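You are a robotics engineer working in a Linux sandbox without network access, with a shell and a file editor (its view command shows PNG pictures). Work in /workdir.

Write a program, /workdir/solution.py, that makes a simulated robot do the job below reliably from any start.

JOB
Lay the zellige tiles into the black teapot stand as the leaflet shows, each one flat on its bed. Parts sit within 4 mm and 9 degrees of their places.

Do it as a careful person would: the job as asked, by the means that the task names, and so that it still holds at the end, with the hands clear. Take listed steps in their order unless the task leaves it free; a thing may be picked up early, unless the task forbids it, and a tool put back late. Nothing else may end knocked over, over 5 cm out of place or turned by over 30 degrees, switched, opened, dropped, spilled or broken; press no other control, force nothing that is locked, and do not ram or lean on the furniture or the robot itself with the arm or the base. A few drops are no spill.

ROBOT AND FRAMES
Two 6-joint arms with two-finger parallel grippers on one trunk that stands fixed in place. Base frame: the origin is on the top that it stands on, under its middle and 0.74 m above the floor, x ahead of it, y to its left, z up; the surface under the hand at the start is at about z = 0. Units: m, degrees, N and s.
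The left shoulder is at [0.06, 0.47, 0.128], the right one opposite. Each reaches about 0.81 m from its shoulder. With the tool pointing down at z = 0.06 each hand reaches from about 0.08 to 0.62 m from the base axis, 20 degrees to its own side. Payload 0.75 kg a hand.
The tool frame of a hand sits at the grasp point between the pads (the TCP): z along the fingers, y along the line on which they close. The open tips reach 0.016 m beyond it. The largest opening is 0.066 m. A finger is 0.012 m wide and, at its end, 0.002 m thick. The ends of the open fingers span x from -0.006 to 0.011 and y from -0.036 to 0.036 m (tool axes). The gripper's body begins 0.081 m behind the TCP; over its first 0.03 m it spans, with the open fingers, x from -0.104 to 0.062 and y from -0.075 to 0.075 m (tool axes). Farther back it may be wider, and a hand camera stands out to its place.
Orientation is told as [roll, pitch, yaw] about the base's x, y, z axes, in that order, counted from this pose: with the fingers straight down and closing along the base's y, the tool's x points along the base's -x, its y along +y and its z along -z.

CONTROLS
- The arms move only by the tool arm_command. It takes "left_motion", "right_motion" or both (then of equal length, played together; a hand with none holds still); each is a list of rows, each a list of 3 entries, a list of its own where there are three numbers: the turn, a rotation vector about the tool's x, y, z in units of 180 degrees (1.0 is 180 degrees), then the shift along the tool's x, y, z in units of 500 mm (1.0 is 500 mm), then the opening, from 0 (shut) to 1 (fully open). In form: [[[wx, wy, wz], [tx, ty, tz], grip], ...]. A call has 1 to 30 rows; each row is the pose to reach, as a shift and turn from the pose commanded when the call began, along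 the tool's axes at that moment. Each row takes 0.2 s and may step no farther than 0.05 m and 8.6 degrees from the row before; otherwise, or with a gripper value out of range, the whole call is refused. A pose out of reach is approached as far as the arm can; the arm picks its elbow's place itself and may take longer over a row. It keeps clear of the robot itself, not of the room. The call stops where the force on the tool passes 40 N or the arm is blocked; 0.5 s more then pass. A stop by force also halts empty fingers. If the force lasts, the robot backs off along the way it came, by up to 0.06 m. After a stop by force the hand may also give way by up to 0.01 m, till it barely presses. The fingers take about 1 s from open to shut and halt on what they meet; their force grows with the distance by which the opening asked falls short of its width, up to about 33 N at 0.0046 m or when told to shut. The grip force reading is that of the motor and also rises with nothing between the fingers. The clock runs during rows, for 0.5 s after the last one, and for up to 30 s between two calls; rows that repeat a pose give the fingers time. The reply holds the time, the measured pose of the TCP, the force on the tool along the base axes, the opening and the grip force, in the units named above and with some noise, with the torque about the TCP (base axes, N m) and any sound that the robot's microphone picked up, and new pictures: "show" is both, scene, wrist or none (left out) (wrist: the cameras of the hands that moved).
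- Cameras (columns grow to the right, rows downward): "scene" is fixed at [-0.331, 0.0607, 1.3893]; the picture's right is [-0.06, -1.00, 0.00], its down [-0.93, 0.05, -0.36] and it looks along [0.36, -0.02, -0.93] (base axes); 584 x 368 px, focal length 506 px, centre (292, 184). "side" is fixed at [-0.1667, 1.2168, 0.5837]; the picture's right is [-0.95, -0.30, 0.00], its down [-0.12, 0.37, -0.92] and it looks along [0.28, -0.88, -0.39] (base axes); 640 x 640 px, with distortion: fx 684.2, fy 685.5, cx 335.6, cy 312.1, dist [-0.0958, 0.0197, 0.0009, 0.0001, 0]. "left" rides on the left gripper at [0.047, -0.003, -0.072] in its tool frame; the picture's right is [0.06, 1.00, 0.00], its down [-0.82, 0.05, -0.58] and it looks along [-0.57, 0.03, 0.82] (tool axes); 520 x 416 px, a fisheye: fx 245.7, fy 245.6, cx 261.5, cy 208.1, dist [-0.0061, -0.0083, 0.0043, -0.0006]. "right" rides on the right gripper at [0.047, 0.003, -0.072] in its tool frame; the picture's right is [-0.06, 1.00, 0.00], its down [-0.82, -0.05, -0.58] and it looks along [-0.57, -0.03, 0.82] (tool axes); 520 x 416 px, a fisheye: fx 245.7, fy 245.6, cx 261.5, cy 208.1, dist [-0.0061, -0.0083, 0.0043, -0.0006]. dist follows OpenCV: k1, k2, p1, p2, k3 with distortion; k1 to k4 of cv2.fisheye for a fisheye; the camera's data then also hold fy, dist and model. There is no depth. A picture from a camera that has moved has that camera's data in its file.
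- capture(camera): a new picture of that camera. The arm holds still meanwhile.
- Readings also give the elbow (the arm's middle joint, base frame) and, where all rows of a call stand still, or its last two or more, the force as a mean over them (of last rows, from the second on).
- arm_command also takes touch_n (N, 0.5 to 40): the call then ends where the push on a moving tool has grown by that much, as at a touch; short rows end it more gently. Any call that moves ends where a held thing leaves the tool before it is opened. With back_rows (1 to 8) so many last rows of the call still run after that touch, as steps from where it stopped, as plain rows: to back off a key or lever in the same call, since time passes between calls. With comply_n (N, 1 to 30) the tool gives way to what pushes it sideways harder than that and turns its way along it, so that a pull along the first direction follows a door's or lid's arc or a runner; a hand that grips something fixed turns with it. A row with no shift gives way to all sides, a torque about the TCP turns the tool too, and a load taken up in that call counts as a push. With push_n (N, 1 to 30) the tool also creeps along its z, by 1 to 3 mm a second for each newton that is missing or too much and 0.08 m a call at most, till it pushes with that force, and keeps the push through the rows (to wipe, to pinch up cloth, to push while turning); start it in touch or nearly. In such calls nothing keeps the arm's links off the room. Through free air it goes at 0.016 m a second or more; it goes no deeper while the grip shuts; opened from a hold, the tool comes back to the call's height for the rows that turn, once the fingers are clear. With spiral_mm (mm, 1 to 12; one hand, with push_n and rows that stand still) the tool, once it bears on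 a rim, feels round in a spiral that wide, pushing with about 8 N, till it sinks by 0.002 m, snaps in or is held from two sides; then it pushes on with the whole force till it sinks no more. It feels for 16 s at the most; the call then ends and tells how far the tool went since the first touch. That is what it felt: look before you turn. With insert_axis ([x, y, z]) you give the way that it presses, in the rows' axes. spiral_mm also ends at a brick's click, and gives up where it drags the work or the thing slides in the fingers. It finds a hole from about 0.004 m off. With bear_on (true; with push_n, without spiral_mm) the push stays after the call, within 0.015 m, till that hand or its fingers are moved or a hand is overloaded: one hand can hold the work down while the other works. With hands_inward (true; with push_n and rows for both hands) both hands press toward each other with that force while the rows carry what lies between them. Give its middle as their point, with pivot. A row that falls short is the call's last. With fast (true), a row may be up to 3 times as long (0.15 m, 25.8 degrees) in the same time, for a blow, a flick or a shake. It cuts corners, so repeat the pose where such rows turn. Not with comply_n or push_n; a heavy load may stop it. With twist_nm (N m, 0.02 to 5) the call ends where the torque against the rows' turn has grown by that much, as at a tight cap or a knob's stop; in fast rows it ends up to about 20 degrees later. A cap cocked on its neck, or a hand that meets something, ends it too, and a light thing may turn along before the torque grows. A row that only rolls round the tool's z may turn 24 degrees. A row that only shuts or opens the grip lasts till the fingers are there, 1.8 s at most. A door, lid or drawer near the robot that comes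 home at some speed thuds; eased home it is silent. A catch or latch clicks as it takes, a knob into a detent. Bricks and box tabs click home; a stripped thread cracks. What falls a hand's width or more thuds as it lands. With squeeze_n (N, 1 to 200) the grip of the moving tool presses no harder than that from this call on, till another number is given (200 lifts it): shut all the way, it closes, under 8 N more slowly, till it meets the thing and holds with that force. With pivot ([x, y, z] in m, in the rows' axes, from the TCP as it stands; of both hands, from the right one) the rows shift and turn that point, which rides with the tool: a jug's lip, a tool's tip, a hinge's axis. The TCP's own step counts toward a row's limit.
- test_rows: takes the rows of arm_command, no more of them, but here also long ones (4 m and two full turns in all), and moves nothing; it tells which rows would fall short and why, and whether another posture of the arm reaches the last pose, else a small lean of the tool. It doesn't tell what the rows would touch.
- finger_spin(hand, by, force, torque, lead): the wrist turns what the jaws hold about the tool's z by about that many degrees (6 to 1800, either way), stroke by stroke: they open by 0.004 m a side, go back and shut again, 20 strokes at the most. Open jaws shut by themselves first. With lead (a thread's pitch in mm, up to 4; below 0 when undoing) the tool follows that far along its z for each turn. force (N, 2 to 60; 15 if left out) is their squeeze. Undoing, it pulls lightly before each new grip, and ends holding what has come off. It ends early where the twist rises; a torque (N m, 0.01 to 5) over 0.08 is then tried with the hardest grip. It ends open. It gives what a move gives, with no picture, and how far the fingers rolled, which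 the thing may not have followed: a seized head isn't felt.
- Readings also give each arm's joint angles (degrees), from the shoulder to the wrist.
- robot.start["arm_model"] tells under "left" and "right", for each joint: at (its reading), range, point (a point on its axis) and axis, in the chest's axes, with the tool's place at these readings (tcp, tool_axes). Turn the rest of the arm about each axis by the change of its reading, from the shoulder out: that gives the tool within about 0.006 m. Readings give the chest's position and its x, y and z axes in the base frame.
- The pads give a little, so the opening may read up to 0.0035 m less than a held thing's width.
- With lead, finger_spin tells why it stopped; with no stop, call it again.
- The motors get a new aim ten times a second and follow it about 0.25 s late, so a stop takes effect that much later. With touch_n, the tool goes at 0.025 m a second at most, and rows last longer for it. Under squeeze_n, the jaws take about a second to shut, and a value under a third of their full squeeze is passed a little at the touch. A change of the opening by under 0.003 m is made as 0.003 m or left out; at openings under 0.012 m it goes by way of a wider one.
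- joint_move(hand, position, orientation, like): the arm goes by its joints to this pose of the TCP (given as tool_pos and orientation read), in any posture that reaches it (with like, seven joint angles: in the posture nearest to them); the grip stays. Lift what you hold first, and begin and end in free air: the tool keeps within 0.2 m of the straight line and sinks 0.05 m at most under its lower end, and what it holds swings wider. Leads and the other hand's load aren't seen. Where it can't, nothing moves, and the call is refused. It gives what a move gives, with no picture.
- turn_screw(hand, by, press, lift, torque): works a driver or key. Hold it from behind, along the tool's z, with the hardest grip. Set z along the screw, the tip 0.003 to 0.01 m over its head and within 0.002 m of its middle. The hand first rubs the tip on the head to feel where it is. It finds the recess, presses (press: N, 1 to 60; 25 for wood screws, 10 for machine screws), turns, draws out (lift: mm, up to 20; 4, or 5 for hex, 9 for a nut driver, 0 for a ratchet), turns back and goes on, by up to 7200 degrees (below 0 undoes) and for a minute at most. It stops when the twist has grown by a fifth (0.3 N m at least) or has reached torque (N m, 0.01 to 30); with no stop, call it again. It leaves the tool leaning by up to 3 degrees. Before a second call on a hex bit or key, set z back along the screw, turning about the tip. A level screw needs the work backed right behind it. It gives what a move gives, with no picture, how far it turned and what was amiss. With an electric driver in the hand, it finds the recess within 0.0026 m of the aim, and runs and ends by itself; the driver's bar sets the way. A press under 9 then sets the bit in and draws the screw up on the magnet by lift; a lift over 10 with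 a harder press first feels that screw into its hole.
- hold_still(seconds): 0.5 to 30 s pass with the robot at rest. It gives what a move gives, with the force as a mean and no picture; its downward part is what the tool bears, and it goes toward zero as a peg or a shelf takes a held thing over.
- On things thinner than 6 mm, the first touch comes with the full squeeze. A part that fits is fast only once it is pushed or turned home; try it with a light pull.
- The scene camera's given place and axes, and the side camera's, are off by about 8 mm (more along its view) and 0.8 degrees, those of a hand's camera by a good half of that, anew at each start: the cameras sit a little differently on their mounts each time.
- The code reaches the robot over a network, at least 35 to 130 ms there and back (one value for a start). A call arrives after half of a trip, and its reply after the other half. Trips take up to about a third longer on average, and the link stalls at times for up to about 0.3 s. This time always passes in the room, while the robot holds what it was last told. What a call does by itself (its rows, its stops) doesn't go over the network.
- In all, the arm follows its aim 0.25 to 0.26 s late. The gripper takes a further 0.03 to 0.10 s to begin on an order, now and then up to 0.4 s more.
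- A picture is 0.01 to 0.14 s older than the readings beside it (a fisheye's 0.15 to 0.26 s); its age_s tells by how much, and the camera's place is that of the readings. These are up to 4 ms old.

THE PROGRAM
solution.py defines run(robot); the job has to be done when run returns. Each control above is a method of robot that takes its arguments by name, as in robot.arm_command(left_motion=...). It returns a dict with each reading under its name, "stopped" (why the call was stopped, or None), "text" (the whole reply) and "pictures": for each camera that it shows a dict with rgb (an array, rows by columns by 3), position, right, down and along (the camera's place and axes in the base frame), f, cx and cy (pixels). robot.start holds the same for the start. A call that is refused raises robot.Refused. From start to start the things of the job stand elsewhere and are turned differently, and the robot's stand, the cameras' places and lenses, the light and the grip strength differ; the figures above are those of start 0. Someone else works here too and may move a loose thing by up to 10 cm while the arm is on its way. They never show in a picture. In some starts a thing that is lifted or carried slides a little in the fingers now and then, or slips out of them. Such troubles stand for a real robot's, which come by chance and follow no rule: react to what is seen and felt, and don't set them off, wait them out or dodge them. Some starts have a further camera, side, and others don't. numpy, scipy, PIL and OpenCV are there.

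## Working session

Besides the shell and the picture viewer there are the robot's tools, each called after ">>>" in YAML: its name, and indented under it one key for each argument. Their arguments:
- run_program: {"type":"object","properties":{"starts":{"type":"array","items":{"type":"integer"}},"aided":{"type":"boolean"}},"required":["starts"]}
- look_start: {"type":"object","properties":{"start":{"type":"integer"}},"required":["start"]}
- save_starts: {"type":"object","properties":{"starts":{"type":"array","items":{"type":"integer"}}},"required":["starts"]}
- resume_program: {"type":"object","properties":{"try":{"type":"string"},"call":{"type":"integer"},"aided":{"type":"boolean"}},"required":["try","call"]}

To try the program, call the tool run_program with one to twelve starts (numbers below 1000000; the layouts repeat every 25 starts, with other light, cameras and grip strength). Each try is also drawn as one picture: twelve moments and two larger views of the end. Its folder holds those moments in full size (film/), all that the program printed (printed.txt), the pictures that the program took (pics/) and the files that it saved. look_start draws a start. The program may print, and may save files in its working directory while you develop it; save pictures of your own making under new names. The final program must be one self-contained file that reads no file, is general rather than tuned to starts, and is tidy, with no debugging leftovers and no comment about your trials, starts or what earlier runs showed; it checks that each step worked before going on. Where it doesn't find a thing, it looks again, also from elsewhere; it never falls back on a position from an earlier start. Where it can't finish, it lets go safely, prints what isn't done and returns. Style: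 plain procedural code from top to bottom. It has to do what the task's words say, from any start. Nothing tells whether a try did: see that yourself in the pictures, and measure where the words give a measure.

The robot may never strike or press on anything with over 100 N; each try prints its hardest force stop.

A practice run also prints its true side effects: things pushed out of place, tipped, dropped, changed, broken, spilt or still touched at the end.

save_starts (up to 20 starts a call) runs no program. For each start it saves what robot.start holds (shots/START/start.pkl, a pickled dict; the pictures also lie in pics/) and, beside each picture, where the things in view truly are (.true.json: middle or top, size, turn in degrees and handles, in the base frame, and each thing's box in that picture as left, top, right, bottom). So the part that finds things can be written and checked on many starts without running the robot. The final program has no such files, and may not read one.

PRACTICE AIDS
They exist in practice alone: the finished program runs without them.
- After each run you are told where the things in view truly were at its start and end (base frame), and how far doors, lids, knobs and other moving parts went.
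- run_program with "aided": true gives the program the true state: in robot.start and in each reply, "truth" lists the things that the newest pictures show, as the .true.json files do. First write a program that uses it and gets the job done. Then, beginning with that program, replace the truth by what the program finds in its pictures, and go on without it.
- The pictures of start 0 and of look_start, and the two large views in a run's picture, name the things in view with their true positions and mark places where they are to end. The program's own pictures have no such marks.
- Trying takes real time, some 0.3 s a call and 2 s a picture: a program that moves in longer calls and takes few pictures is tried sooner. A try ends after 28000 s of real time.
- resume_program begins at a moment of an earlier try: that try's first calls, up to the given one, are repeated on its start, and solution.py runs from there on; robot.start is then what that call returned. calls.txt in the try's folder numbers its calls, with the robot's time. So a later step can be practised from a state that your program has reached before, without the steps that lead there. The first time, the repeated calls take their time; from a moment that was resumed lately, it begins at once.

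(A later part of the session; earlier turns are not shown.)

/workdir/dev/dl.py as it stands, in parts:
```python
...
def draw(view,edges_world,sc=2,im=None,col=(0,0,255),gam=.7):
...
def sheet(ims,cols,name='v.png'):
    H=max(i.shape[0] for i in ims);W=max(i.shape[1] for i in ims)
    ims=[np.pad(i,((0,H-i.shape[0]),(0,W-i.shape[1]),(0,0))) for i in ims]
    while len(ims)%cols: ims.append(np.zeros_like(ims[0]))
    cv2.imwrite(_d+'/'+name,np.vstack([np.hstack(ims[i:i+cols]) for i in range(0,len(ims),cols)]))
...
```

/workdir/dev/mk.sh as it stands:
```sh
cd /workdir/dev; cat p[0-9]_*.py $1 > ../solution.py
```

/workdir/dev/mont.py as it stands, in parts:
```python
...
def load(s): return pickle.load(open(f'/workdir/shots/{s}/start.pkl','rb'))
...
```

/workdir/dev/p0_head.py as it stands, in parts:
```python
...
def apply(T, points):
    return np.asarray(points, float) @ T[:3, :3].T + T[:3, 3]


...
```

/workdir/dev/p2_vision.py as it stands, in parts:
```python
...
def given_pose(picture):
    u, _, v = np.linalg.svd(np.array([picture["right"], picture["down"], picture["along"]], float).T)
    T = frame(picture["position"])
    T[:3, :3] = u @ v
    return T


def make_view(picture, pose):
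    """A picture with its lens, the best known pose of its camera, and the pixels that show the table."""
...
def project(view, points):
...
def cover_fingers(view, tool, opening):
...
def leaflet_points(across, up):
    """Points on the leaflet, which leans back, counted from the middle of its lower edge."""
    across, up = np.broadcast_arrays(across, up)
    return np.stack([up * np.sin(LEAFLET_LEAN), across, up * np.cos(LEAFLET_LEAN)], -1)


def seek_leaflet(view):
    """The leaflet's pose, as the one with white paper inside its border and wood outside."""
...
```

View /workdir/dev/v.png

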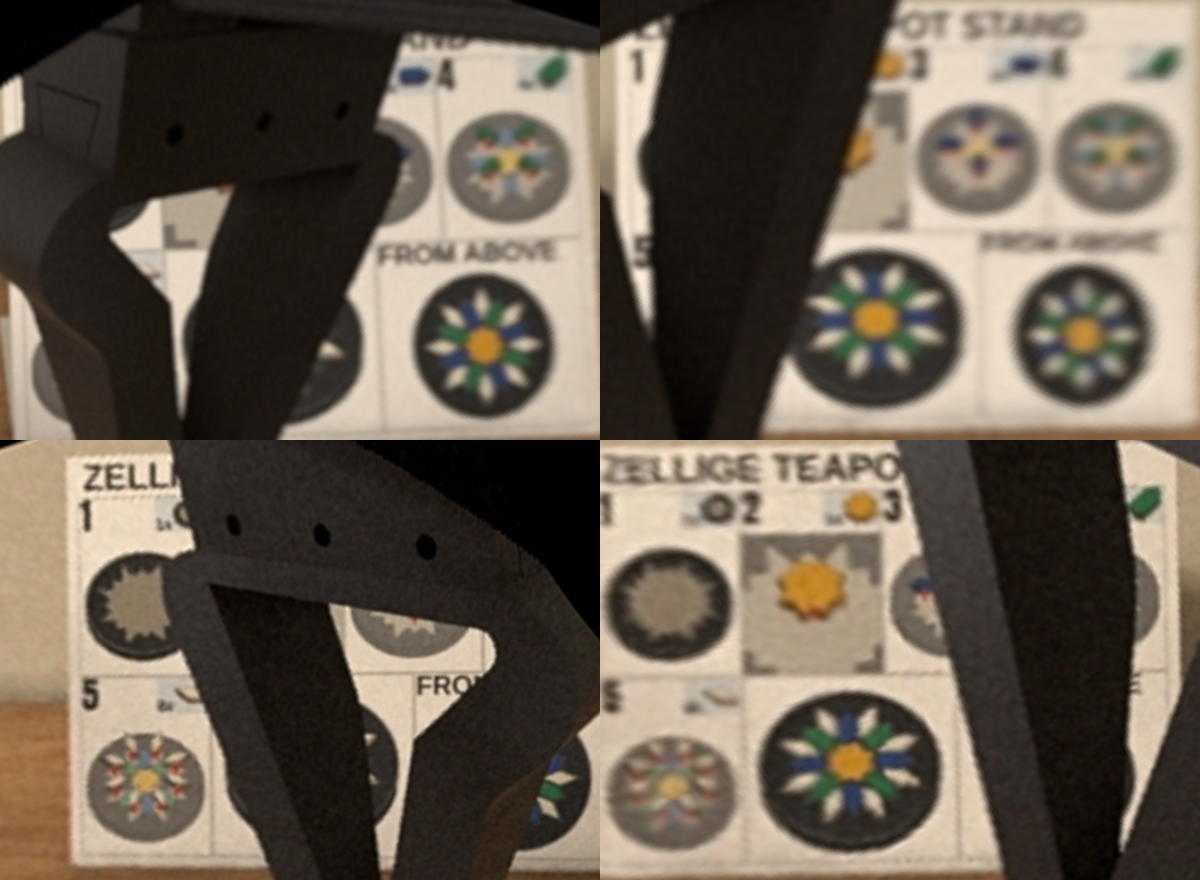

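```bash
cd /workdir/dev; cat > lf2.py <<'E'
from dl import *
P=pickle.load(open('../runs/014_start0/pics.pkl','rb'))
ims=[]
def rect(v,rgb,L):
    a,u=np.meshgrid(np.linspace(.1,-.24,400),np.linspace(.17,-.01,212))
    px=project(v,apply(L,leaflet_points(a,u))).astype(np.float32)
    return cv2.remap(np.asarray(rgb,np.uint8),px[...,0],px[...,1],cv2.INTER_CUBIC)[:,:,::-1]
for i in (2,4,8,10,13,19):
    g=P[i]; p=dict(g['pic']); p['rgb']=cv2.imdecode(p['rgb'],1)
    ims.append(rect(make_view(p,g['tool']@g['mount']),p['rgb'],P[20]['leaflet']))
for s in (0,1,3,10,13,14,18,5,12):
    p=pickle.load(open(f'../shots/{s}/start.pkl','rb'))['pictures']['scene']; v=make_view(p,given_pose(p))
    ims.append(rect(v,p['rgb'],seek_leaflet(v)))
sheet(ims,3)
E
python3 lf2.py
```

```text
(no output)
```

View /workdir/dev/v.png

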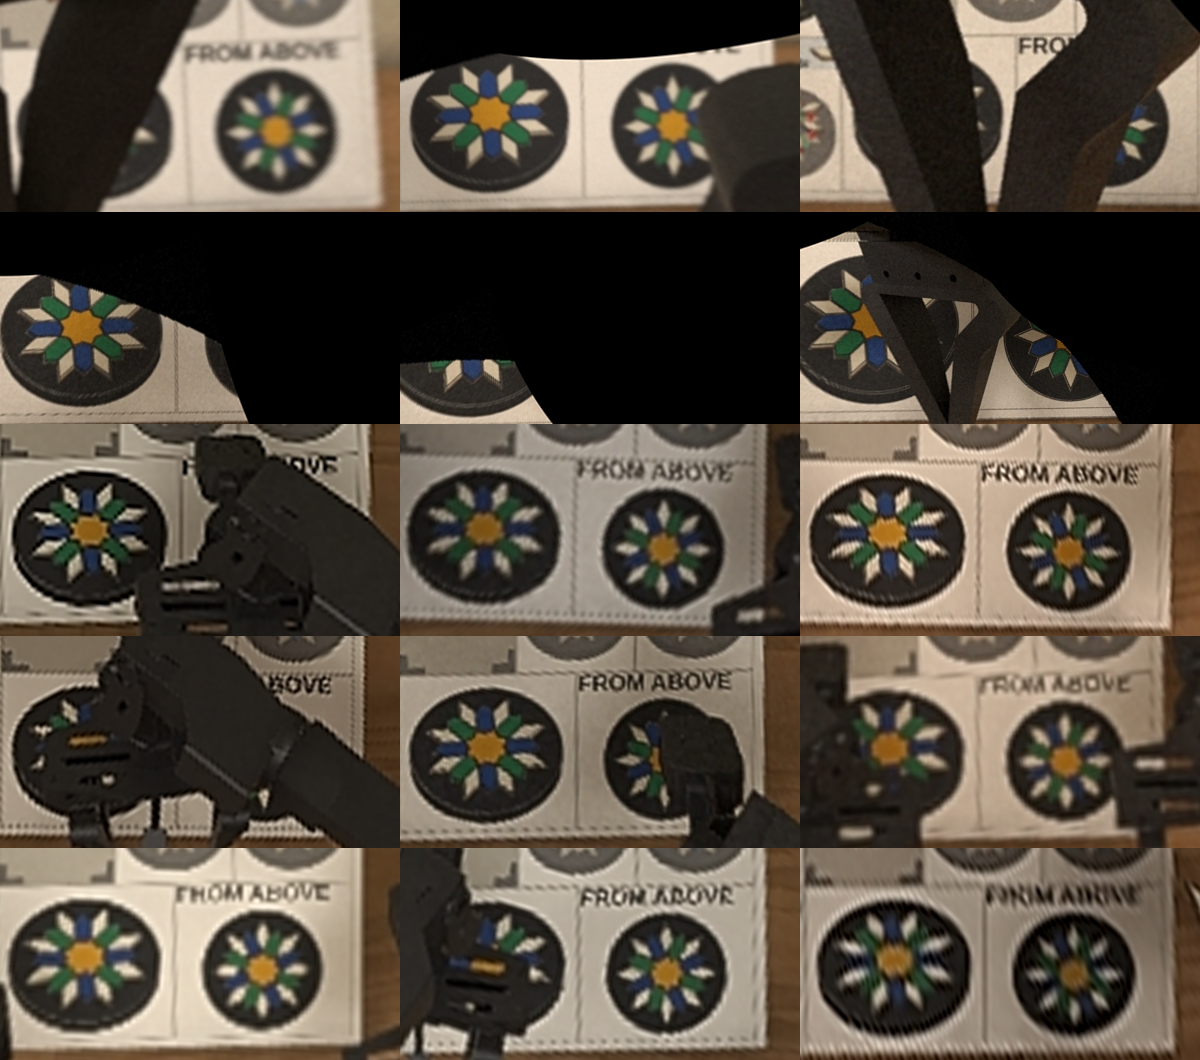

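```bash
cd /workdir/dev; cat > lf2.py <<'E'
from dl import *
ims=[]
def rect(v,rgb,L):
    a,u=np.meshgrid(np.linspace(-.06,-.2,240),np.linspace(.14,0,240))
    px=project(v,apply(L,leaflet_points(a,u))).astype(np.float32)
    return cv2.remap(np.asarray(rgb,np.uint8),px[...,0],px[...,1],cv2.INTER_CUBIC)[:,:,::-1].copy()
for s in range(20):
    p=pickle.load(open(f'../shots/{s}/start.pkl','rb'))['pictures']['scene']; v=make_view(p,given_pose(p))
    ims.append(cv2.putText(rect(v,p['rgb'],seek_leaflet(v)),str(s),(3,20),0,.7,(0,0,255),2))
sheet(ims,5)
E
python3 lf2.py
```

```text
(no output)
```

View /workdir/dev/v.png

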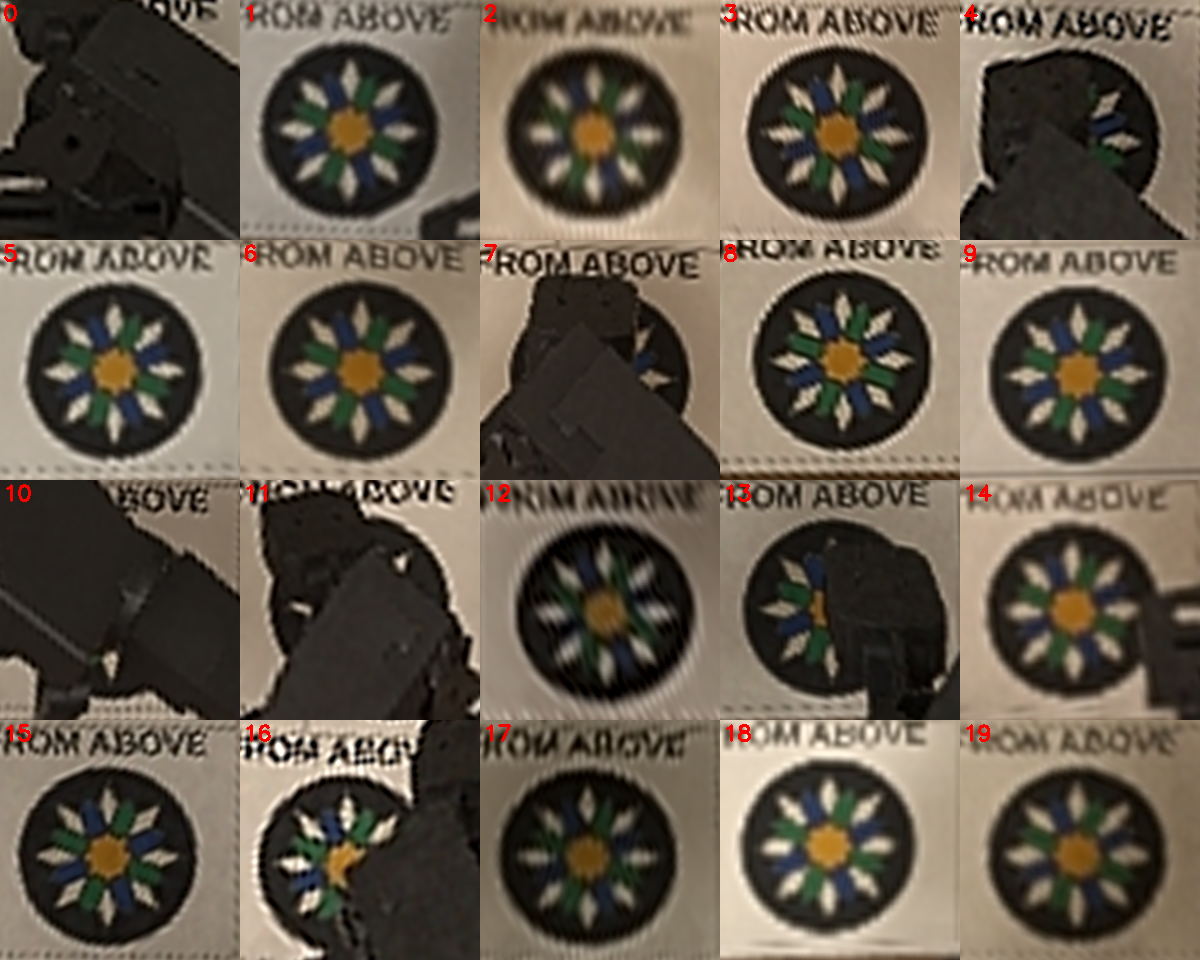

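```bash
cd /workdir/dev; sh mk.sh hook.py; python3 -c "import ast;ast.parse(open('../solution.py').read())"
```

```text
(no output)
```

>>> run_program:
  starts: [1,2,3,5]
  aided: true

```text
start 1: the program ran to its end; ended at 640 s after 374 calls; force stops 0; side effects: zl diamond4 is still touched; picture: runs/018_start1/film.png
truly, at the start (base frame, m): teapot stand middle [0.29, -0.035, 0.013], turned -86.0 degrees; star tile middle [0.108, -0.058, 0.008], turned 139.0 degrees; petal tile middle [0.2, 0.226, 0.008], turned -172.0 degrees; diamond tile middle [0.384, 0.498, 0.008], turned -40.0 degrees; diamond tile middle [0.237, 0.445, 0.008], turned 57.0 degrees; petal tile middle [0.404, 0.144, 0.008], turned 86.0 degrees; diamond tile middle [0.421, -0.266, 0.008], turned 13.0 degrees; diamond tile middle [0.312, -0.335, 0.008], turned -171.0 degrees; diamond tile middle [0.333, 0.144, 0.008], turned 5.0 degrees; petal tile middle [0.225, -0.282, 0.008], turned 123.0 degrees; diamond tile middle [0.217, 0.159, 0.008], turned -11.0 degrees; petal tile middle [0.35, 0.277, 0.008], turned 117.0 degrees; diamond tile middle [0.14, -0.277, 0.008], turned 19.0 degrees; diamond tile middle [0.339, -0.27, 0.008], turned -37.0 degrees; petal tile middle [0.435, -0.343, 0.008], turned -32.0 degrees; petal tile middle [0.452, -0.472, 0.008], turned 176.0 degrees
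truly, at the end (base frame, m): teapot stand middle [0.29, -0.035, 0.013], turned -86.0 degrees; star tile middle [0.29, -0.034, 0.025], turned -88.0 degrees; petal tile middle [0.27, 0.008, 0.025], turned 115.0 degrees; diamond tile middle [0.384, 0.498, 0.008], turned -40.0 degrees; diamond tile middle [0.247, 0.004, 0.025], turned -42.0 degrees; petal tile middle [0.246, -0.02, 0.025], turned 161.0 degrees; diamond tile middle [0.421, -0.266, 0.008], turned 13.0 degrees; diamond tile middle [0.252, -0.08, 0.025], turned -131.0 degrees; diamond tile middle [0.333, 0.144, 0.008], turned 5.0 degrees; petal tile middle [0.335, -0.051, 0.025], turned -18.0 degrees; diamond tile middle [0.286, 0.029, 0.057], turned -86.0 degrees; petal tile middle [0.312, -0.078, 0.025], turned -63.0 degrees; diamond tile middle [0.14, -0.277, 0.008], turned 19.0 degrees; diamond tile middle [0.339, -0.27, 0.008], turned -37.0 degrees; petal tile middle [0.306, 0.01, 0.025], turned 72.0 degrees; petal tile middle [0.247, -0.057, 0.025], turned -157.0 degrees
         ~~~~^^^^^^^
  File "solution.py", line 1032, in run
    lay(world, job.arm, kind, held, *best_slot(world, job.arm, kind, job.level_grip)[1:])
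    ~~~^^^^^^^^^^^^^^^^^^^^^^^^^^^^^^^^^^^^^^^^^^^^^^^^^^^^^^^^^^^^^^^^^^^^^^^^^^^^^^^^^^
  File "solution.py", line 1046, in g
    o=f(*a,**k)
  File "solution.py", line 995, in lay
    held = see_held(view, arm, kind, held)
  File "solution.py", line 1046, in g
    o=f(*a,**k)
  File "solution.py", line 957, in see_held
    raise Setback(f"the {kind} tile sits badly in the fingers")
<run_path>.Setback: the white tile sits badly in the fingers

laid 11 pics 91 cpu 21

start 2: the program ran to its end; ended at 246 s after 117 calls; force stops 0; side effects: zl petal7 is still touched; picture: runs/018_start2/film.png
truly, at the start (base frame, m): teapot stand middle [0.285, 0.0, 0.013], turned -90.0 degrees; star tile middle [0.276, -0.221, 0.008], turned 91.0 degrees; petal tile middle [0.298, 0.162, 0.008], turned 24.0 degrees; diamond tile middle [0.168, -0.141, 0.008], turned -8.0 degrees; diamond tile middle [0.199, 0.322, 0.008], turned -31.0 degrees; petal tile middle [0.179, 0.145, 0.008], turned 50.0 degrees; diamond tile middle [0.432, -0.436, 0.008], turned -158.0 degrees; diamond tile middle [0.228, -0.33, 0.008], turned -127.0 degrees; diamond tile middle [0.338, 0.364, 0.008], turned 74.0 degrees; petal tile middle [0.092, -0.102, 0.008], turned -69.0 degrees; diamond tile middle [0.432, -0.007, 0.008], turned -132.0 degrees; petal tile middle [0.16, 0.241, 0.008], turned -154.0 degrees; diamond tile middle [0.388, -0.206, 0.008], turned -68.0 degrees; diamond tile middle [0.294, -0.348, 0.008], turned -113.0 degrees; petal tile middle [0.354, -0.135, 0.008], turned -16.0 degrees; petal tile middle [0.323, -0.505, 0.008], turned -150.0 degrees
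truly, at the end (base frame, m): teapot stand middle [0.285, 0.0, 0.013], turned -90.0 degrees; star tile middle [0.286, 0.0, 0.025], turned 135.0 degrees; petal tile middle [0.298, 0.162, 0.008], turned 24.0 degrees; diamond tile middle [0.168, -0.141, 0.008], turned -8.0 degrees; diamond tile middle [0.199, 0.322, 0.008], turned -31.0 degrees; petal tile middle [0.179, 0.145, 0.008], turned 50.0 degrees; diamond tile middle [0.432, -0.436, 0.008], turned -158.0 degrees; diamond tile middle [0.228, -0.33, 0.008], turned -127.0 degrees; diamond tile middle [0.338, 0.364, 0.008], turned 74.0 degrees; petal tile middle [0.092, -0.102, 0.008], turned -69.0 degrees; diamond tile middle [0.432, -0.007, 0.008], turned -132.0 degrees; petal tile middle [0.267, 0.043, 0.025], turned 112.0 degrees; diamond tile middle [0.388, -0.206, 0.008], turned -68.0 degrees; diamond tile middle [0.294, -0.348, 0.008], turned -113.0 degrees; petal tile middle [0.354, -0.135, 0.008], turned -16.0 degrees; petal tile middle [0.236, -0.02, 0.05], turned -157.0 degrees

         ~~~~^^^^^^^
  File "solution.py", line 1032, in run
    lay(world, job.arm, kind, held, *best_slot(world, job.arm, kind, job.level_grip)[1:])
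    ~~~^^^^^^^^^^^^^^^^^^^^^^^^^^^^^^^^^^^^^^^^^^^^^^^^^^^^^^^^^^^^^^^^^^^^^^^^^^^^^^^^^^
  File "solution.py", line 1046, in g
    o=f(*a,**k)
  File "solution.py", line 995, in lay
    held = see_held(view, arm, kind, held)
  File "solution.py", line 1046, in g
    o=f(*a,**k)
  File "solution.py", line 957, in see_held
    raise Setback(f"the {kind} tile sits badly in the fingers")
<run_path>.Setback: the blue tile sits badly in the fingers

laid 2 pics 42 cpu 16

start 3: the program ran to its end; ended at 761 s after 461 calls; force stops 0; side effects: zl diamond3 is still touched; picture: runs/018_start3/film.png
truly, at the start (base frame, m): teapot stand middle [0.33, 0.022, 0.013], turned -159.0 degrees; star tile middle [0.134, -0.244, 0.008], turned -1.0 degrees; petal tile middle [0.097, 0.136, 0.008], turned 89.0 degrees; diamond tile middle [0.395, 0.253, 0.008], turned 109.0 degrees; diamond tile middle [0.369, 0.421, 0.008], turned -130.0 degrees; petal tile middle [0.457, 0.256, 0.008], turned -156.0 degrees; diamond tile middle [0.443, -0.306, 0.008], turned 67.0 degrees; diamond tile middle [0.152, -0.083, 0.008], turned -15.0 degrees; diamond tile middle [0.231, 0.22, 0.008], turned 94.0 degrees; petal tile middle [0.186, -0.165, 0.008], turned -176.0 degrees; diamond tile middle [0.374, 0.495, 0.008], turned -122.0 degrees; petal tile middle [0.265, 0.35, 0.008], turned 81.0 degrees; diamond tile middle [0.446, -0.149, 0.008], turned 19.0 degrees; diamond tile middle [0.403, -0.475, 0.008], turned 144.0 degrees; petal tile middle [0.52, -0.206, 0.008], turned 40.0 degrees; petal tile middle [0.219, -0.286, 0.008], turned 36.0 degrees
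truly, at the end (base frame, m): teapot stand middle [0.33, 0.022, 0.013], turned -159.0 degrees; star tile middle [0.329, 0.022, 0.025], turned 22.0 degrees; petal tile middle [0.365, 0.055, 0.025], turned 46.0 degrees; diamond tile middle [0.395, 0.253, 0.008], turned 109.0 degrees; diamond tile middle [0.309, 0.077, 0.025], turned 110.0 degrees; petal tile middle [0.282, 0.024, 0.025], turned 179.0 degrees; diamond tile middle [0.307, -0.031, 0.025], turned 69.0 degrees; diamond tile middle [0.352, -0.032, 0.037], turned 111.0 degrees; diamond tile middle [0.353, 0.076, 0.025], turned 67.0 degrees; petal tile middle [0.329, -0.025, 0.025], turned -92.0 degrees; diamond tile middle [0.277, 0.046, 0.025], turned 155.0 degrees; petal tile middle [0.297, 0.057, 0.025], turned 133.0 degrees; diamond tile middle [0.446, -0.149, 0.008], turned 19.0 degrees; diamond tile middle [0.276, 0.0, 0.025], turned -159.0 degrees; petal tile middle [0.33, 0.07, 0.025], turned 88.0 degrees; petal tile middle [0.296, -0.01, 0.025], turned -136.0 degrees
Traceback (most recent call last):
  File "solution.py", line 1099, in run
    try: _run(robot)
         ~~~~^^^^^^^
  File "solution.py", line 1032, in run
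    lay(world, job.arm, kind, held, *best_slot(world, job.arm, kind, job.level_grip)[1:])
    ~~~^^^^^^^^^^^^^^^^^^^^^^^^^^^^^^^^^^^^^^^^^^^^^^^^^^^^^^^^^^^^^^^^^^^^^^^^^^^^^^^^^^
  File "solution.py", line 1046, in g
    o=f(*a,**k)
  File "solution.py", line 998, in lay
    raise Setback("the stand is not where it was")
<run_path>.Setback: the stand is not where it was

laid 14 pics 111 cpu 25

start 5: the program ran to its end; ended at 240 s after 96 calls; force stops 0; side effects: none; picture: runs/018_start5/film.png
truly, at the start (base frame, m): teapot stand middle [0.257, 0.133, 0.013], turned -86.0 degrees; star tile middle [0.047, -0.268, 0.008], turned 65.0 degrees; petal tile middle [0.358, 0.598, 0.008], turned 150.0 degrees; diamond tile middle [0.403, -0.022, 0.008], turned 164.0 degrees; diamond tile middle [0.414, 0.196, 0.008], turned 89.0 degrees; petal tile middle [0.061, 0.132, 0.008], turned 64.0 degrees; diamond tile middle [0.369, -0.178, 0.008], turned 62.0 degrees; diamond tile middle [0.432, -0.279, 0.008], turned -172.0 degrees; diamond tile middle [0.162, 0.287, 0.008], turned -23.0 degrees; petal tile middle [0.176, -0.304, 0.008], turned 150.0 degrees; diamond tile middle [0.416, 0.117, 0.008], turned 2.0 degrees; petal tile middle [0.486, 0.519, 0.008], turned -44.0 degrees; diamond tile middle [0.445, -0.152, 0.008], turned -16.0 degrees; diamond tile middle [0.243, -0.163, 0.008], turned -130.0 degrees; petal tile middle [0.175, -0.048, 0.008], turned -87.0 degrees; petal tile middle [0.287, -0.082, 0.008], turned -85.0 degrees
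truly, at the end (base frame, m): teapot stand middle [0.257, 0.133, 0.013], turned -86.0 degrees; star tile middle [0.047, -0.268, 0.008], turned 65.0 degrees; petal tile middle [0.358, 0.598, 0.008], turned 150.0 degrees; diamond tile middle [0.403, -0.022, 0.008], turned 164.0 degrees; diamond tile middle [0.414, 0.196, 0.008], turned 89.0 degrees; petal tile middle [0.061, 0.132, 0.008], turned 64.0 degrees; diamond tile middle [0.369, -0.178, 0.008], turned 62.0 degrees; diamond tile middle [0.432, -0.279, 0.008], turned -172.0 degrees; diamond tile middle [0.162, 0.287, 0.008], turned -23.0 degrees; petal tile middle [0.176, -0.304, 0.008], turned 150.0 degrees; diamond tile middle [0.416, 0.117, 0.008], turned 2.0 degrees; petal tile middle [0.486, 0.519, 0.008], turned -44.0 degrees; diamond tile middle [0.445, -0.152, 0.008], turned -16.0 degrees; diamond tile middle [0.243, -0.163, 0.008], turned -130.0 degrees; petal tile middle [0.175, -0.048, 0.008], turned -87.0 degrees; petal tile middle [0.287, -0.082, 0.008], turned -85.0 degrees
 o=_st(arm,goal,across,up); LOG('    settle z',round(tips_of(goal)[2]*1000,1),o,G.calls-c,pose_error(tool_pose(arm),goal)*[1000,1000,1000,1/DEG,1/DEG,1/DEG],'F',arm.reply[arm.name+'_force']); return o
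                 ~~~^^^^^^^^^^^^^^^^^^^^
  File "solution.py", line 566, in settle
    nudge(arm, goal)
    ~~~~~^^^^^^^^^^^
  File "solution.py", line 553, in nudge
    play(arm, aims + aims[-1:])
    ~~~~^^^^^^^^^^^^^^^^^^^^^^^
  File "solution.py", line 501, in play
    raise Setback(f"the {arm.name} arm was stopped: {arm.reply['stopped']}")
<run_path>.Setback: the right arm was stopped: None

laid 0 pics 41 cpu 19
```

```bash
cd /workdir/dev; cat > vw.py <<'E'
"""vw.py run:idx[,idx..] ...  [-c crop] shows pictures with the last fits drawn"""
from dl import *
args=[a for a in sys.argv[1:] if a[0]!='-']; crop='-c' in sys.argv; raw='-r' in sys.argv
ims=[]
for a in args:
    r,ii=a.split(':'); d=glob.glob(f'../runs/{r}')[0]; P=pickle.load(open(d+'/pics.pkl','rb'))
    for i in map(int,ii.split(',')):
        g=P[i]; p=dict(g['pic']); p['rgb']=cv2.imdecode(p['rgb'],1)
        v=make_view(p,g['tool']@g['mount']); cover_fingers(v,g['tool'],g['opening'])
        sc=3 if crop else 1.2
        im=draw(v,[],sc)
        for k,(o,e) in enumerate([] if raw else g['fits'][-2:]): draw(v,e,sc,im,[(0,0,255),(255,0,255)][k])
        if crop: im=im[90*3:290*3,160*3:360*3].copy()
        cv2.putText(im,f"{r} {i%len(P)} "+' '.join(f'{o[1]:.2f}/{o[2]:.0f}' for o,e in g['fits'][-3:]),(3,20),0,.55,(0,255,255),1)
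        ims.append(im)
sheet(ims,min(len(ims),2 if len(ims)<=4 else 3))
E
python3 vw.py 018_start1:-1 018_start2:-1 018_start3:-1,-3; for s in 1 2 3 5; do echo == $s; grep -v '^  File\|^    ~\|^    [a-z]*(\|^    o=' ../runs/018_start$s/log.txt | tail -22 | head -16 | cut -c1-420; done
```

```text
== 1
  pic 86 call 357 t=615 left tips [250.9  -1.5  37. ] open 18.6
   held d [ 0.   0.1  0.1 -0.   0.2 -0.4] [81.5 52.2] tile [250.8  -1.4  43.4] tilt 1.2
   stand d [-0.   0.2  0.5  0.  -0.1  0.1] 0.58 250
    settle z 38.0 True 1 [ 0.7 -0.3  0.5 -0.3  0.   0.1] F [-1.4, 7.3, -1.8]
    settle z 34.6 True 2 [-0.6 -1.1  0.6 -0.1  0.1  0. ] F [0.2, -2.4, 1.8]
  pic 87 call 364 t=623 left tips [251.1   2.5  61.1] open 25.5
 laid white 135.0 s(-1.0,0.1,-2d,z25,t0) p(0.1,-1.3,-2d,z25,t0) d(-0.5,-1.2,-1d,z25,t0) p(-0.8,-0.3,-0d,z25,t0) d(0.4,0.8,0d,z25,t0) p(0.5,-0.9,0d,z25,t0) p(1.0,0.5,1d,z25,t0) p(0.5,-0.9,0d,z25,t0) p(1.0,0.5,-4d,z25,t0)
PLAN white ('left', np.float64(0.2), array([223.4, 155.4,  16.3]), 168, 'tilt', 0, 'direct', np.True_, 'room', 154)
  pic 88 call 366 t=628 left tips [226.5 154.1  56.8] open 34.5
    settle z 23.1 True 1 [-0.4 -1.  -0.2  0.2  0.1 -0.9] F [0.3, 0.2, 1.4]
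  pic 89 call 368 t=630 left tips [224.4 156.1  23.3] open 34.5
    settle z 19.3 True 0 [-0.5 -1.1 -4.   0.1  0.  -0.9] F [0.2, 0.8, 2.0]
    settle z 9.3 True 1 [ 0.4 -1.2 -0.6 -0.8 -0.4 -0.3] F [-0.5, 1.5, 2.1]
 take [-1.  -0.   0.6  0.   0.   0. ] 18.6
  pic 90 call 373 t=640 left tips [290.8  26.   57.1] open 18.6
Traceback (most recent call last):
== 2
    settle z 35.9 True 0 [-0.3  0.5  0.1  0.4  0.3  0.1] F [-4.0, 6.5, -0.8]
    settle z 25.6 True 1 [ 0.1  0.6  0.3 -0.2 -0.1  0.1] F [-3.7, 6.1, 0.7]
  pic 37 call 102 t=220 left tips [274.8  43.7  58. ] open 28.1
 laid blue 112.5 s(0.0,1.0,-0d,z25,t0) p(-0.7,0.2,-0d,z25,t0)
PLAN blue ('right', np.float64(0.1), array([ 324.2, -504.4,   16.1]), -152, 'tilt', 0, 'direct', np.True_, 'room', 142)
  pic 38 call 105 t=227 right tips [ 325.3 -503.2   51.3] open 36.4
 take None 36.4
PLAN blue ('right', np.float64(0.1), array([ 253. , -474.9,   16.7]), -154, 'tilt', 0, 'direct', np.True_, 'room', 65)
  pic 39 call 108 t=232 right tips [ 257.3 -475.2   52.8] open 36.4
    settle z 25.3 True 1 [ 0.3 -1.  -0.7  0.1  0.7  0.3] F [1.4, -1.7, 2.6]
  pic 40 call 110 t=234 right tips [ 254.2 -473.1   25.9] open 36.4
    settle z 20.9 True 1 [ 1.  -0.6  1.   0.5 -0.4 -0.1] F [-1.0, -1.1, 1.1]
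    settle z 7.9 True 1 [ 0.7 -0.3 -0.5  0.5 -0.2 -0.2] F [1.0, 0.3, 3.2]
 take [-0.5  0.   0.5  0.   0.   0. ] 20.9
  pic 41 call 116 t=246 right tips [242.5 -18.5  52.6] open 20.9
Traceback (most recent call last):
== 3
  pic 107 call 447 t=739 right tips [151.9 -86.2  23.9] open 34.5
    settle z 19.4 True 0 [ 1.2  1.  -4.5 -0.2  0.1  0.1] F [1.0, 0.5, 2.3]
    settle z 9.4 True 2 [-0.6 -0.3  0.3  0.7  0.2  0.1] F [-0.8, -6.1, -0.2]
 take [ 0.7  0.  -0.3  0.   0.   0. ] 18.6
  pic 108 call 453 t=751 right tips [353.9 -43.7  57.1] open 18.6
   held d [-0.6  0.1 -0.1 -0.1 -0.5 -0.8] [94.8 53.1] tile [354.3 -43.5  63.2] tilt 0.5
   stand d [-0.1  0.   0.4  0.2  0.3  0.2] 0.56 276
    settle z 49.0 True 2 [ 0.9  1.   0.5  0.7  0.3 -0.1] F [-5.2, -6.1, -1.8]
    settle z 39.7 True 1 [-0.9  1.5 -0.   0.1  0.6 -0.1] F [1.4, 2.2, 1.7]
  pic 109 call 457 t=757 right tips [355.9 -46.2  39.5] open 18.6
   held d [ 0.1 -0.  -0.1 -0.  -0.2  0.3] [81.3 46.4] tile [356.2 -46.2  45.6] tilt 0.4
   stand d [ 0.1  0.  -0.4  0.4  0.2  0.2] 0.63 267
    settle z 38.6 True 2 [-1.  -0.8  0.1 -0.9 -0.5  0.2] F [1.5, 0.4, -0.2]
  pic 110 call 460 t=761 right tips [353.6 -36.2  38.6] open 18.6
   held d [-0.1  0.  -0.   0.   0.   0. ] [75.2 42.9] tile [354.1 -36.2  44.6] tilt 1.7
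   stand d [-0.1  0.1  0.4 -0.  -0.2  0.1] 0.53 237
== 5
  pic 32 call 75 t=190 left tips [278.4 521.1 281. ] open 66.0
  pic 33 call 77 t=197 left tips [399.3 250.5 279.5] open 66.0
  pic 34 call 79 t=203 left tips [141.1 199.6 278.5] open 66.0
  pic 35 call 81 t=209 left tips [420.5 499.8 281.8] open 66.0
  pic 36 call 83 t=214 left tips [218.8 559.6 280.5] open 66.0
  pic 37 call 86 t=223 right tips [ 401.1 -249.1  276.5] open 66.0
  pic 38 call 88 t=229 right tips [ 141.  -199.9  280.3] open 66.0
survey {'star': 1, 'blue': 4, 'green': 4, 'white': 8}
PLAN star ('right', np.float64(5.6), array([  52.9, -268.2,   16.3]), 20, 'tilt', 22, 'direct', np.True_, 'room', 31)
  pic 39 call 90 t=234 right tips [  52.7 -267.4   51.3] open 66.0
    settle z 24.2 True 1 [ 0.9 -0.5 -0.9 -0.2  0.1  0.5] F [2.4, 0.9, 2.2]
  pic 40 call 92 t=237 right tips [  50.4 -270.2   25. ] open 66.0
    settle z 20.1 True 1 [ 0.2 -0.1 -0.5 -0.2  0.5 -0.7] F [-0.9, 0.1, 2.9]
Traceback (most recent call last):
```

View /workdir/dev/v.png

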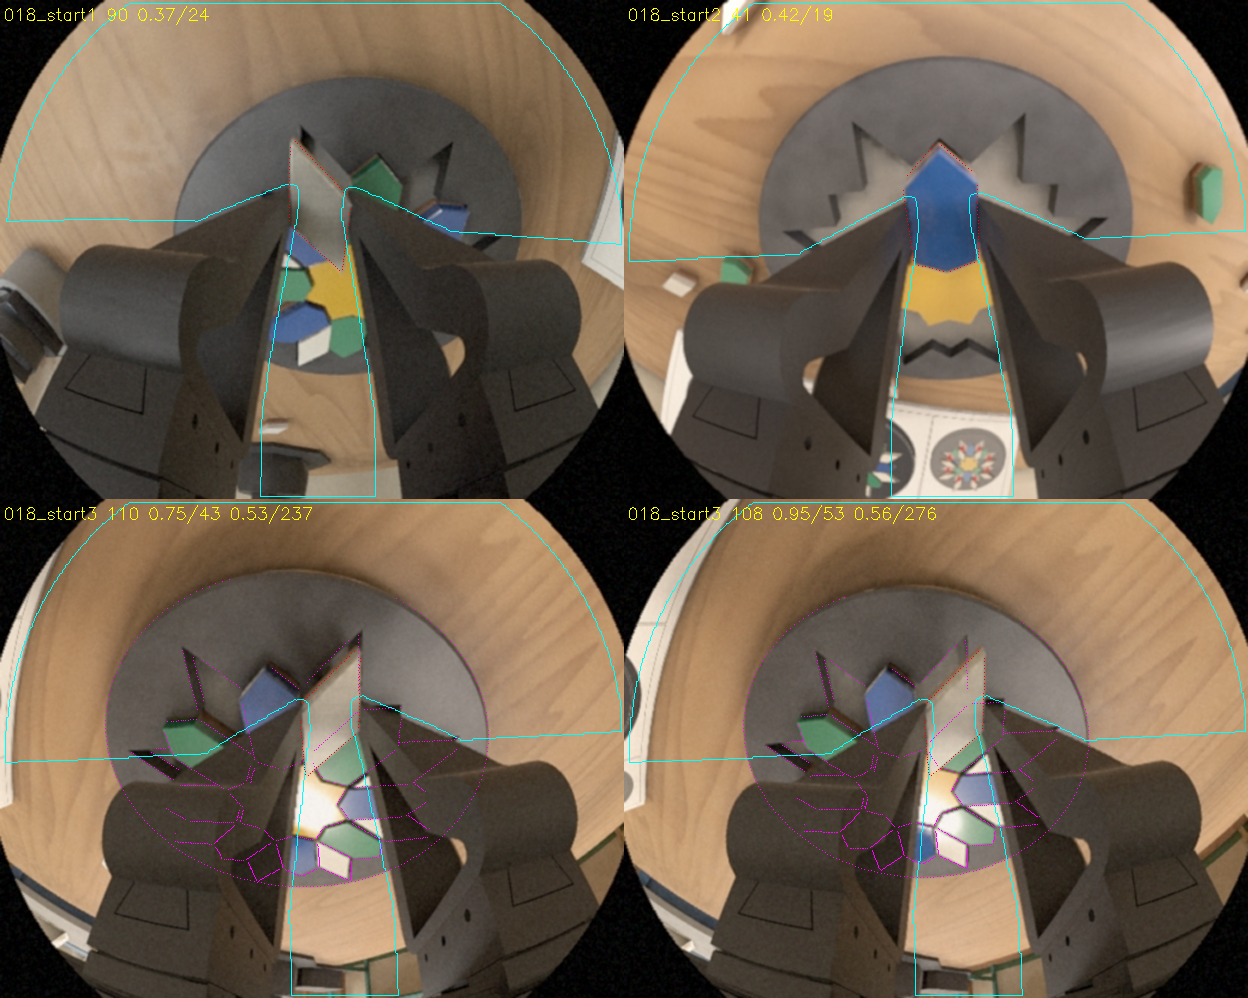

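```bash
cd /workdir/dev; python3 vw.py -c 018_start1:-1,-6 018_start2:-1,-8; grep -h "held d" ../runs/018*/log.txt ../runs/014*/log.txt | awk '{print}' | python3 -c "
import sys,re
for l in sys.stdin:
    v=[float(x) for x in re.findall(r'-?\d+\.?\d*',l)]
    if abs(v[0])>1.5 or abs(v[1])>1 or abs(v[2])>1 or max(map(abs,v[3:6]))>2 or v[6]<65: print(l.rstrip())
"; python3 - <<'E'
import pickle
for s in (1,2):
    P=pickle.load(open(f'../runs/018_start{s}/pics.pkl','rb')); g=P[-1]
    print([t for t in g['truth'] if t['centre'][2]>0.04]); print(g['tool'])
E
```

```text
   held d [-0.6  1.1  0.  -0.1 -0.3  0.2] [79.1 85.5] tile [292.9 -41.8  62.5] tilt 0.4
   held d [ 0.3 -0.1 -0.1  0.   0.5  0.2] [62.5 27.5] tile [276.8 -87.5  59.5] tilt 0.9
   held d [ 0.   0.1  0.   0.  -0.1 -0.2] [60.8 26.7] tile [276.6 -89.3  44.1] tilt 0.7
   held d [ 0.1 -0.   0.   0.1  0.1 -0.1] [63.3 27.8] tile [278.1 -83.1  44.2] tilt 1.0
   held d [-1.7  0.1 -0.2 -0.2  0.1 -0.6] [55.9 27.9] tile [380.4  14.5  61. ] tilt 0.3
   held d [ 0.1 -0.  -0.  -0.   0.   0.2] [57.7 28.9] tile [383.3  16.7  43.9] tilt 1.1
   held d [ 0.1 -0.1 -0.1  0.1 -0.1  0.2] [63.5 31.8] tile [376.9  16.3  44. ] tilt 1.4
   held d [-1.1  0.  -0.2 -0.1  0.4 -0.3] [50.7 24.3] tile [276.9  20.2  61.5] tilt 0.3
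   held d [-0.1 -0.   0.1  0.1  0.1  0.2] [60.  28.8] tile [283.9  19.2  45.8] tilt 0.8
   held d [ 0.2 -0.3  0.   0.   0.  -0.1] [56.9 36.4] tile [307.4  81.8  62.6] tilt 0.5
   held d [-3.2  0.1  0.3 -0.3  0.7  0.2] [86.6 40.7] tile [266.8  47.3  65. ] tilt 0.7
   held d [-1.7  0.1  0.1 -0.2  0.2  0.4] [82.4 36.2] tile [306.6  49.1  61.2] tilt 0.3
[{'name': 'diamond tile', 'centre': [0.286, 0.029, 0.057], 'size': [0.051, 0.021, 0.016], 'yaw': -86.0, 'tilt': 2, 'foot_top_z': [0.048, 0.065]}]
[[ 0.33951411  0.94059733  0.00261202  0.28959334]
 [ 0.94059828 -0.33950522 -0.00332791  0.02289424]
 [-0.00224343  0.00358674 -0.99999105  0.07301935]
 [ 0.          0.          0.          1.        ]]
[{'name': 'petal tile', 'centre': [0.236, -0.02, 0.05], 'size': [0.045, 0.022, 0.016], 'yaw': -157.0, 'tilt': 0, 'foot_top_z': [0.042, 0.059]}]
[[-9.23337071e-01 -3.83983145e-01 -2.36567422e-03  2.45591897e-01]
 [-3.83983104e-01  9.23339989e-01 -4.89694243e-04 -1.72173785e-02]
 [ 2.37235594e-03  4.56226081e-04 -9.99997082e-01  6.84865127e-02]
 [ 0.00000000e+00  0.00000000e+00  0.00000000e+00  1.00000000e+00]]
```

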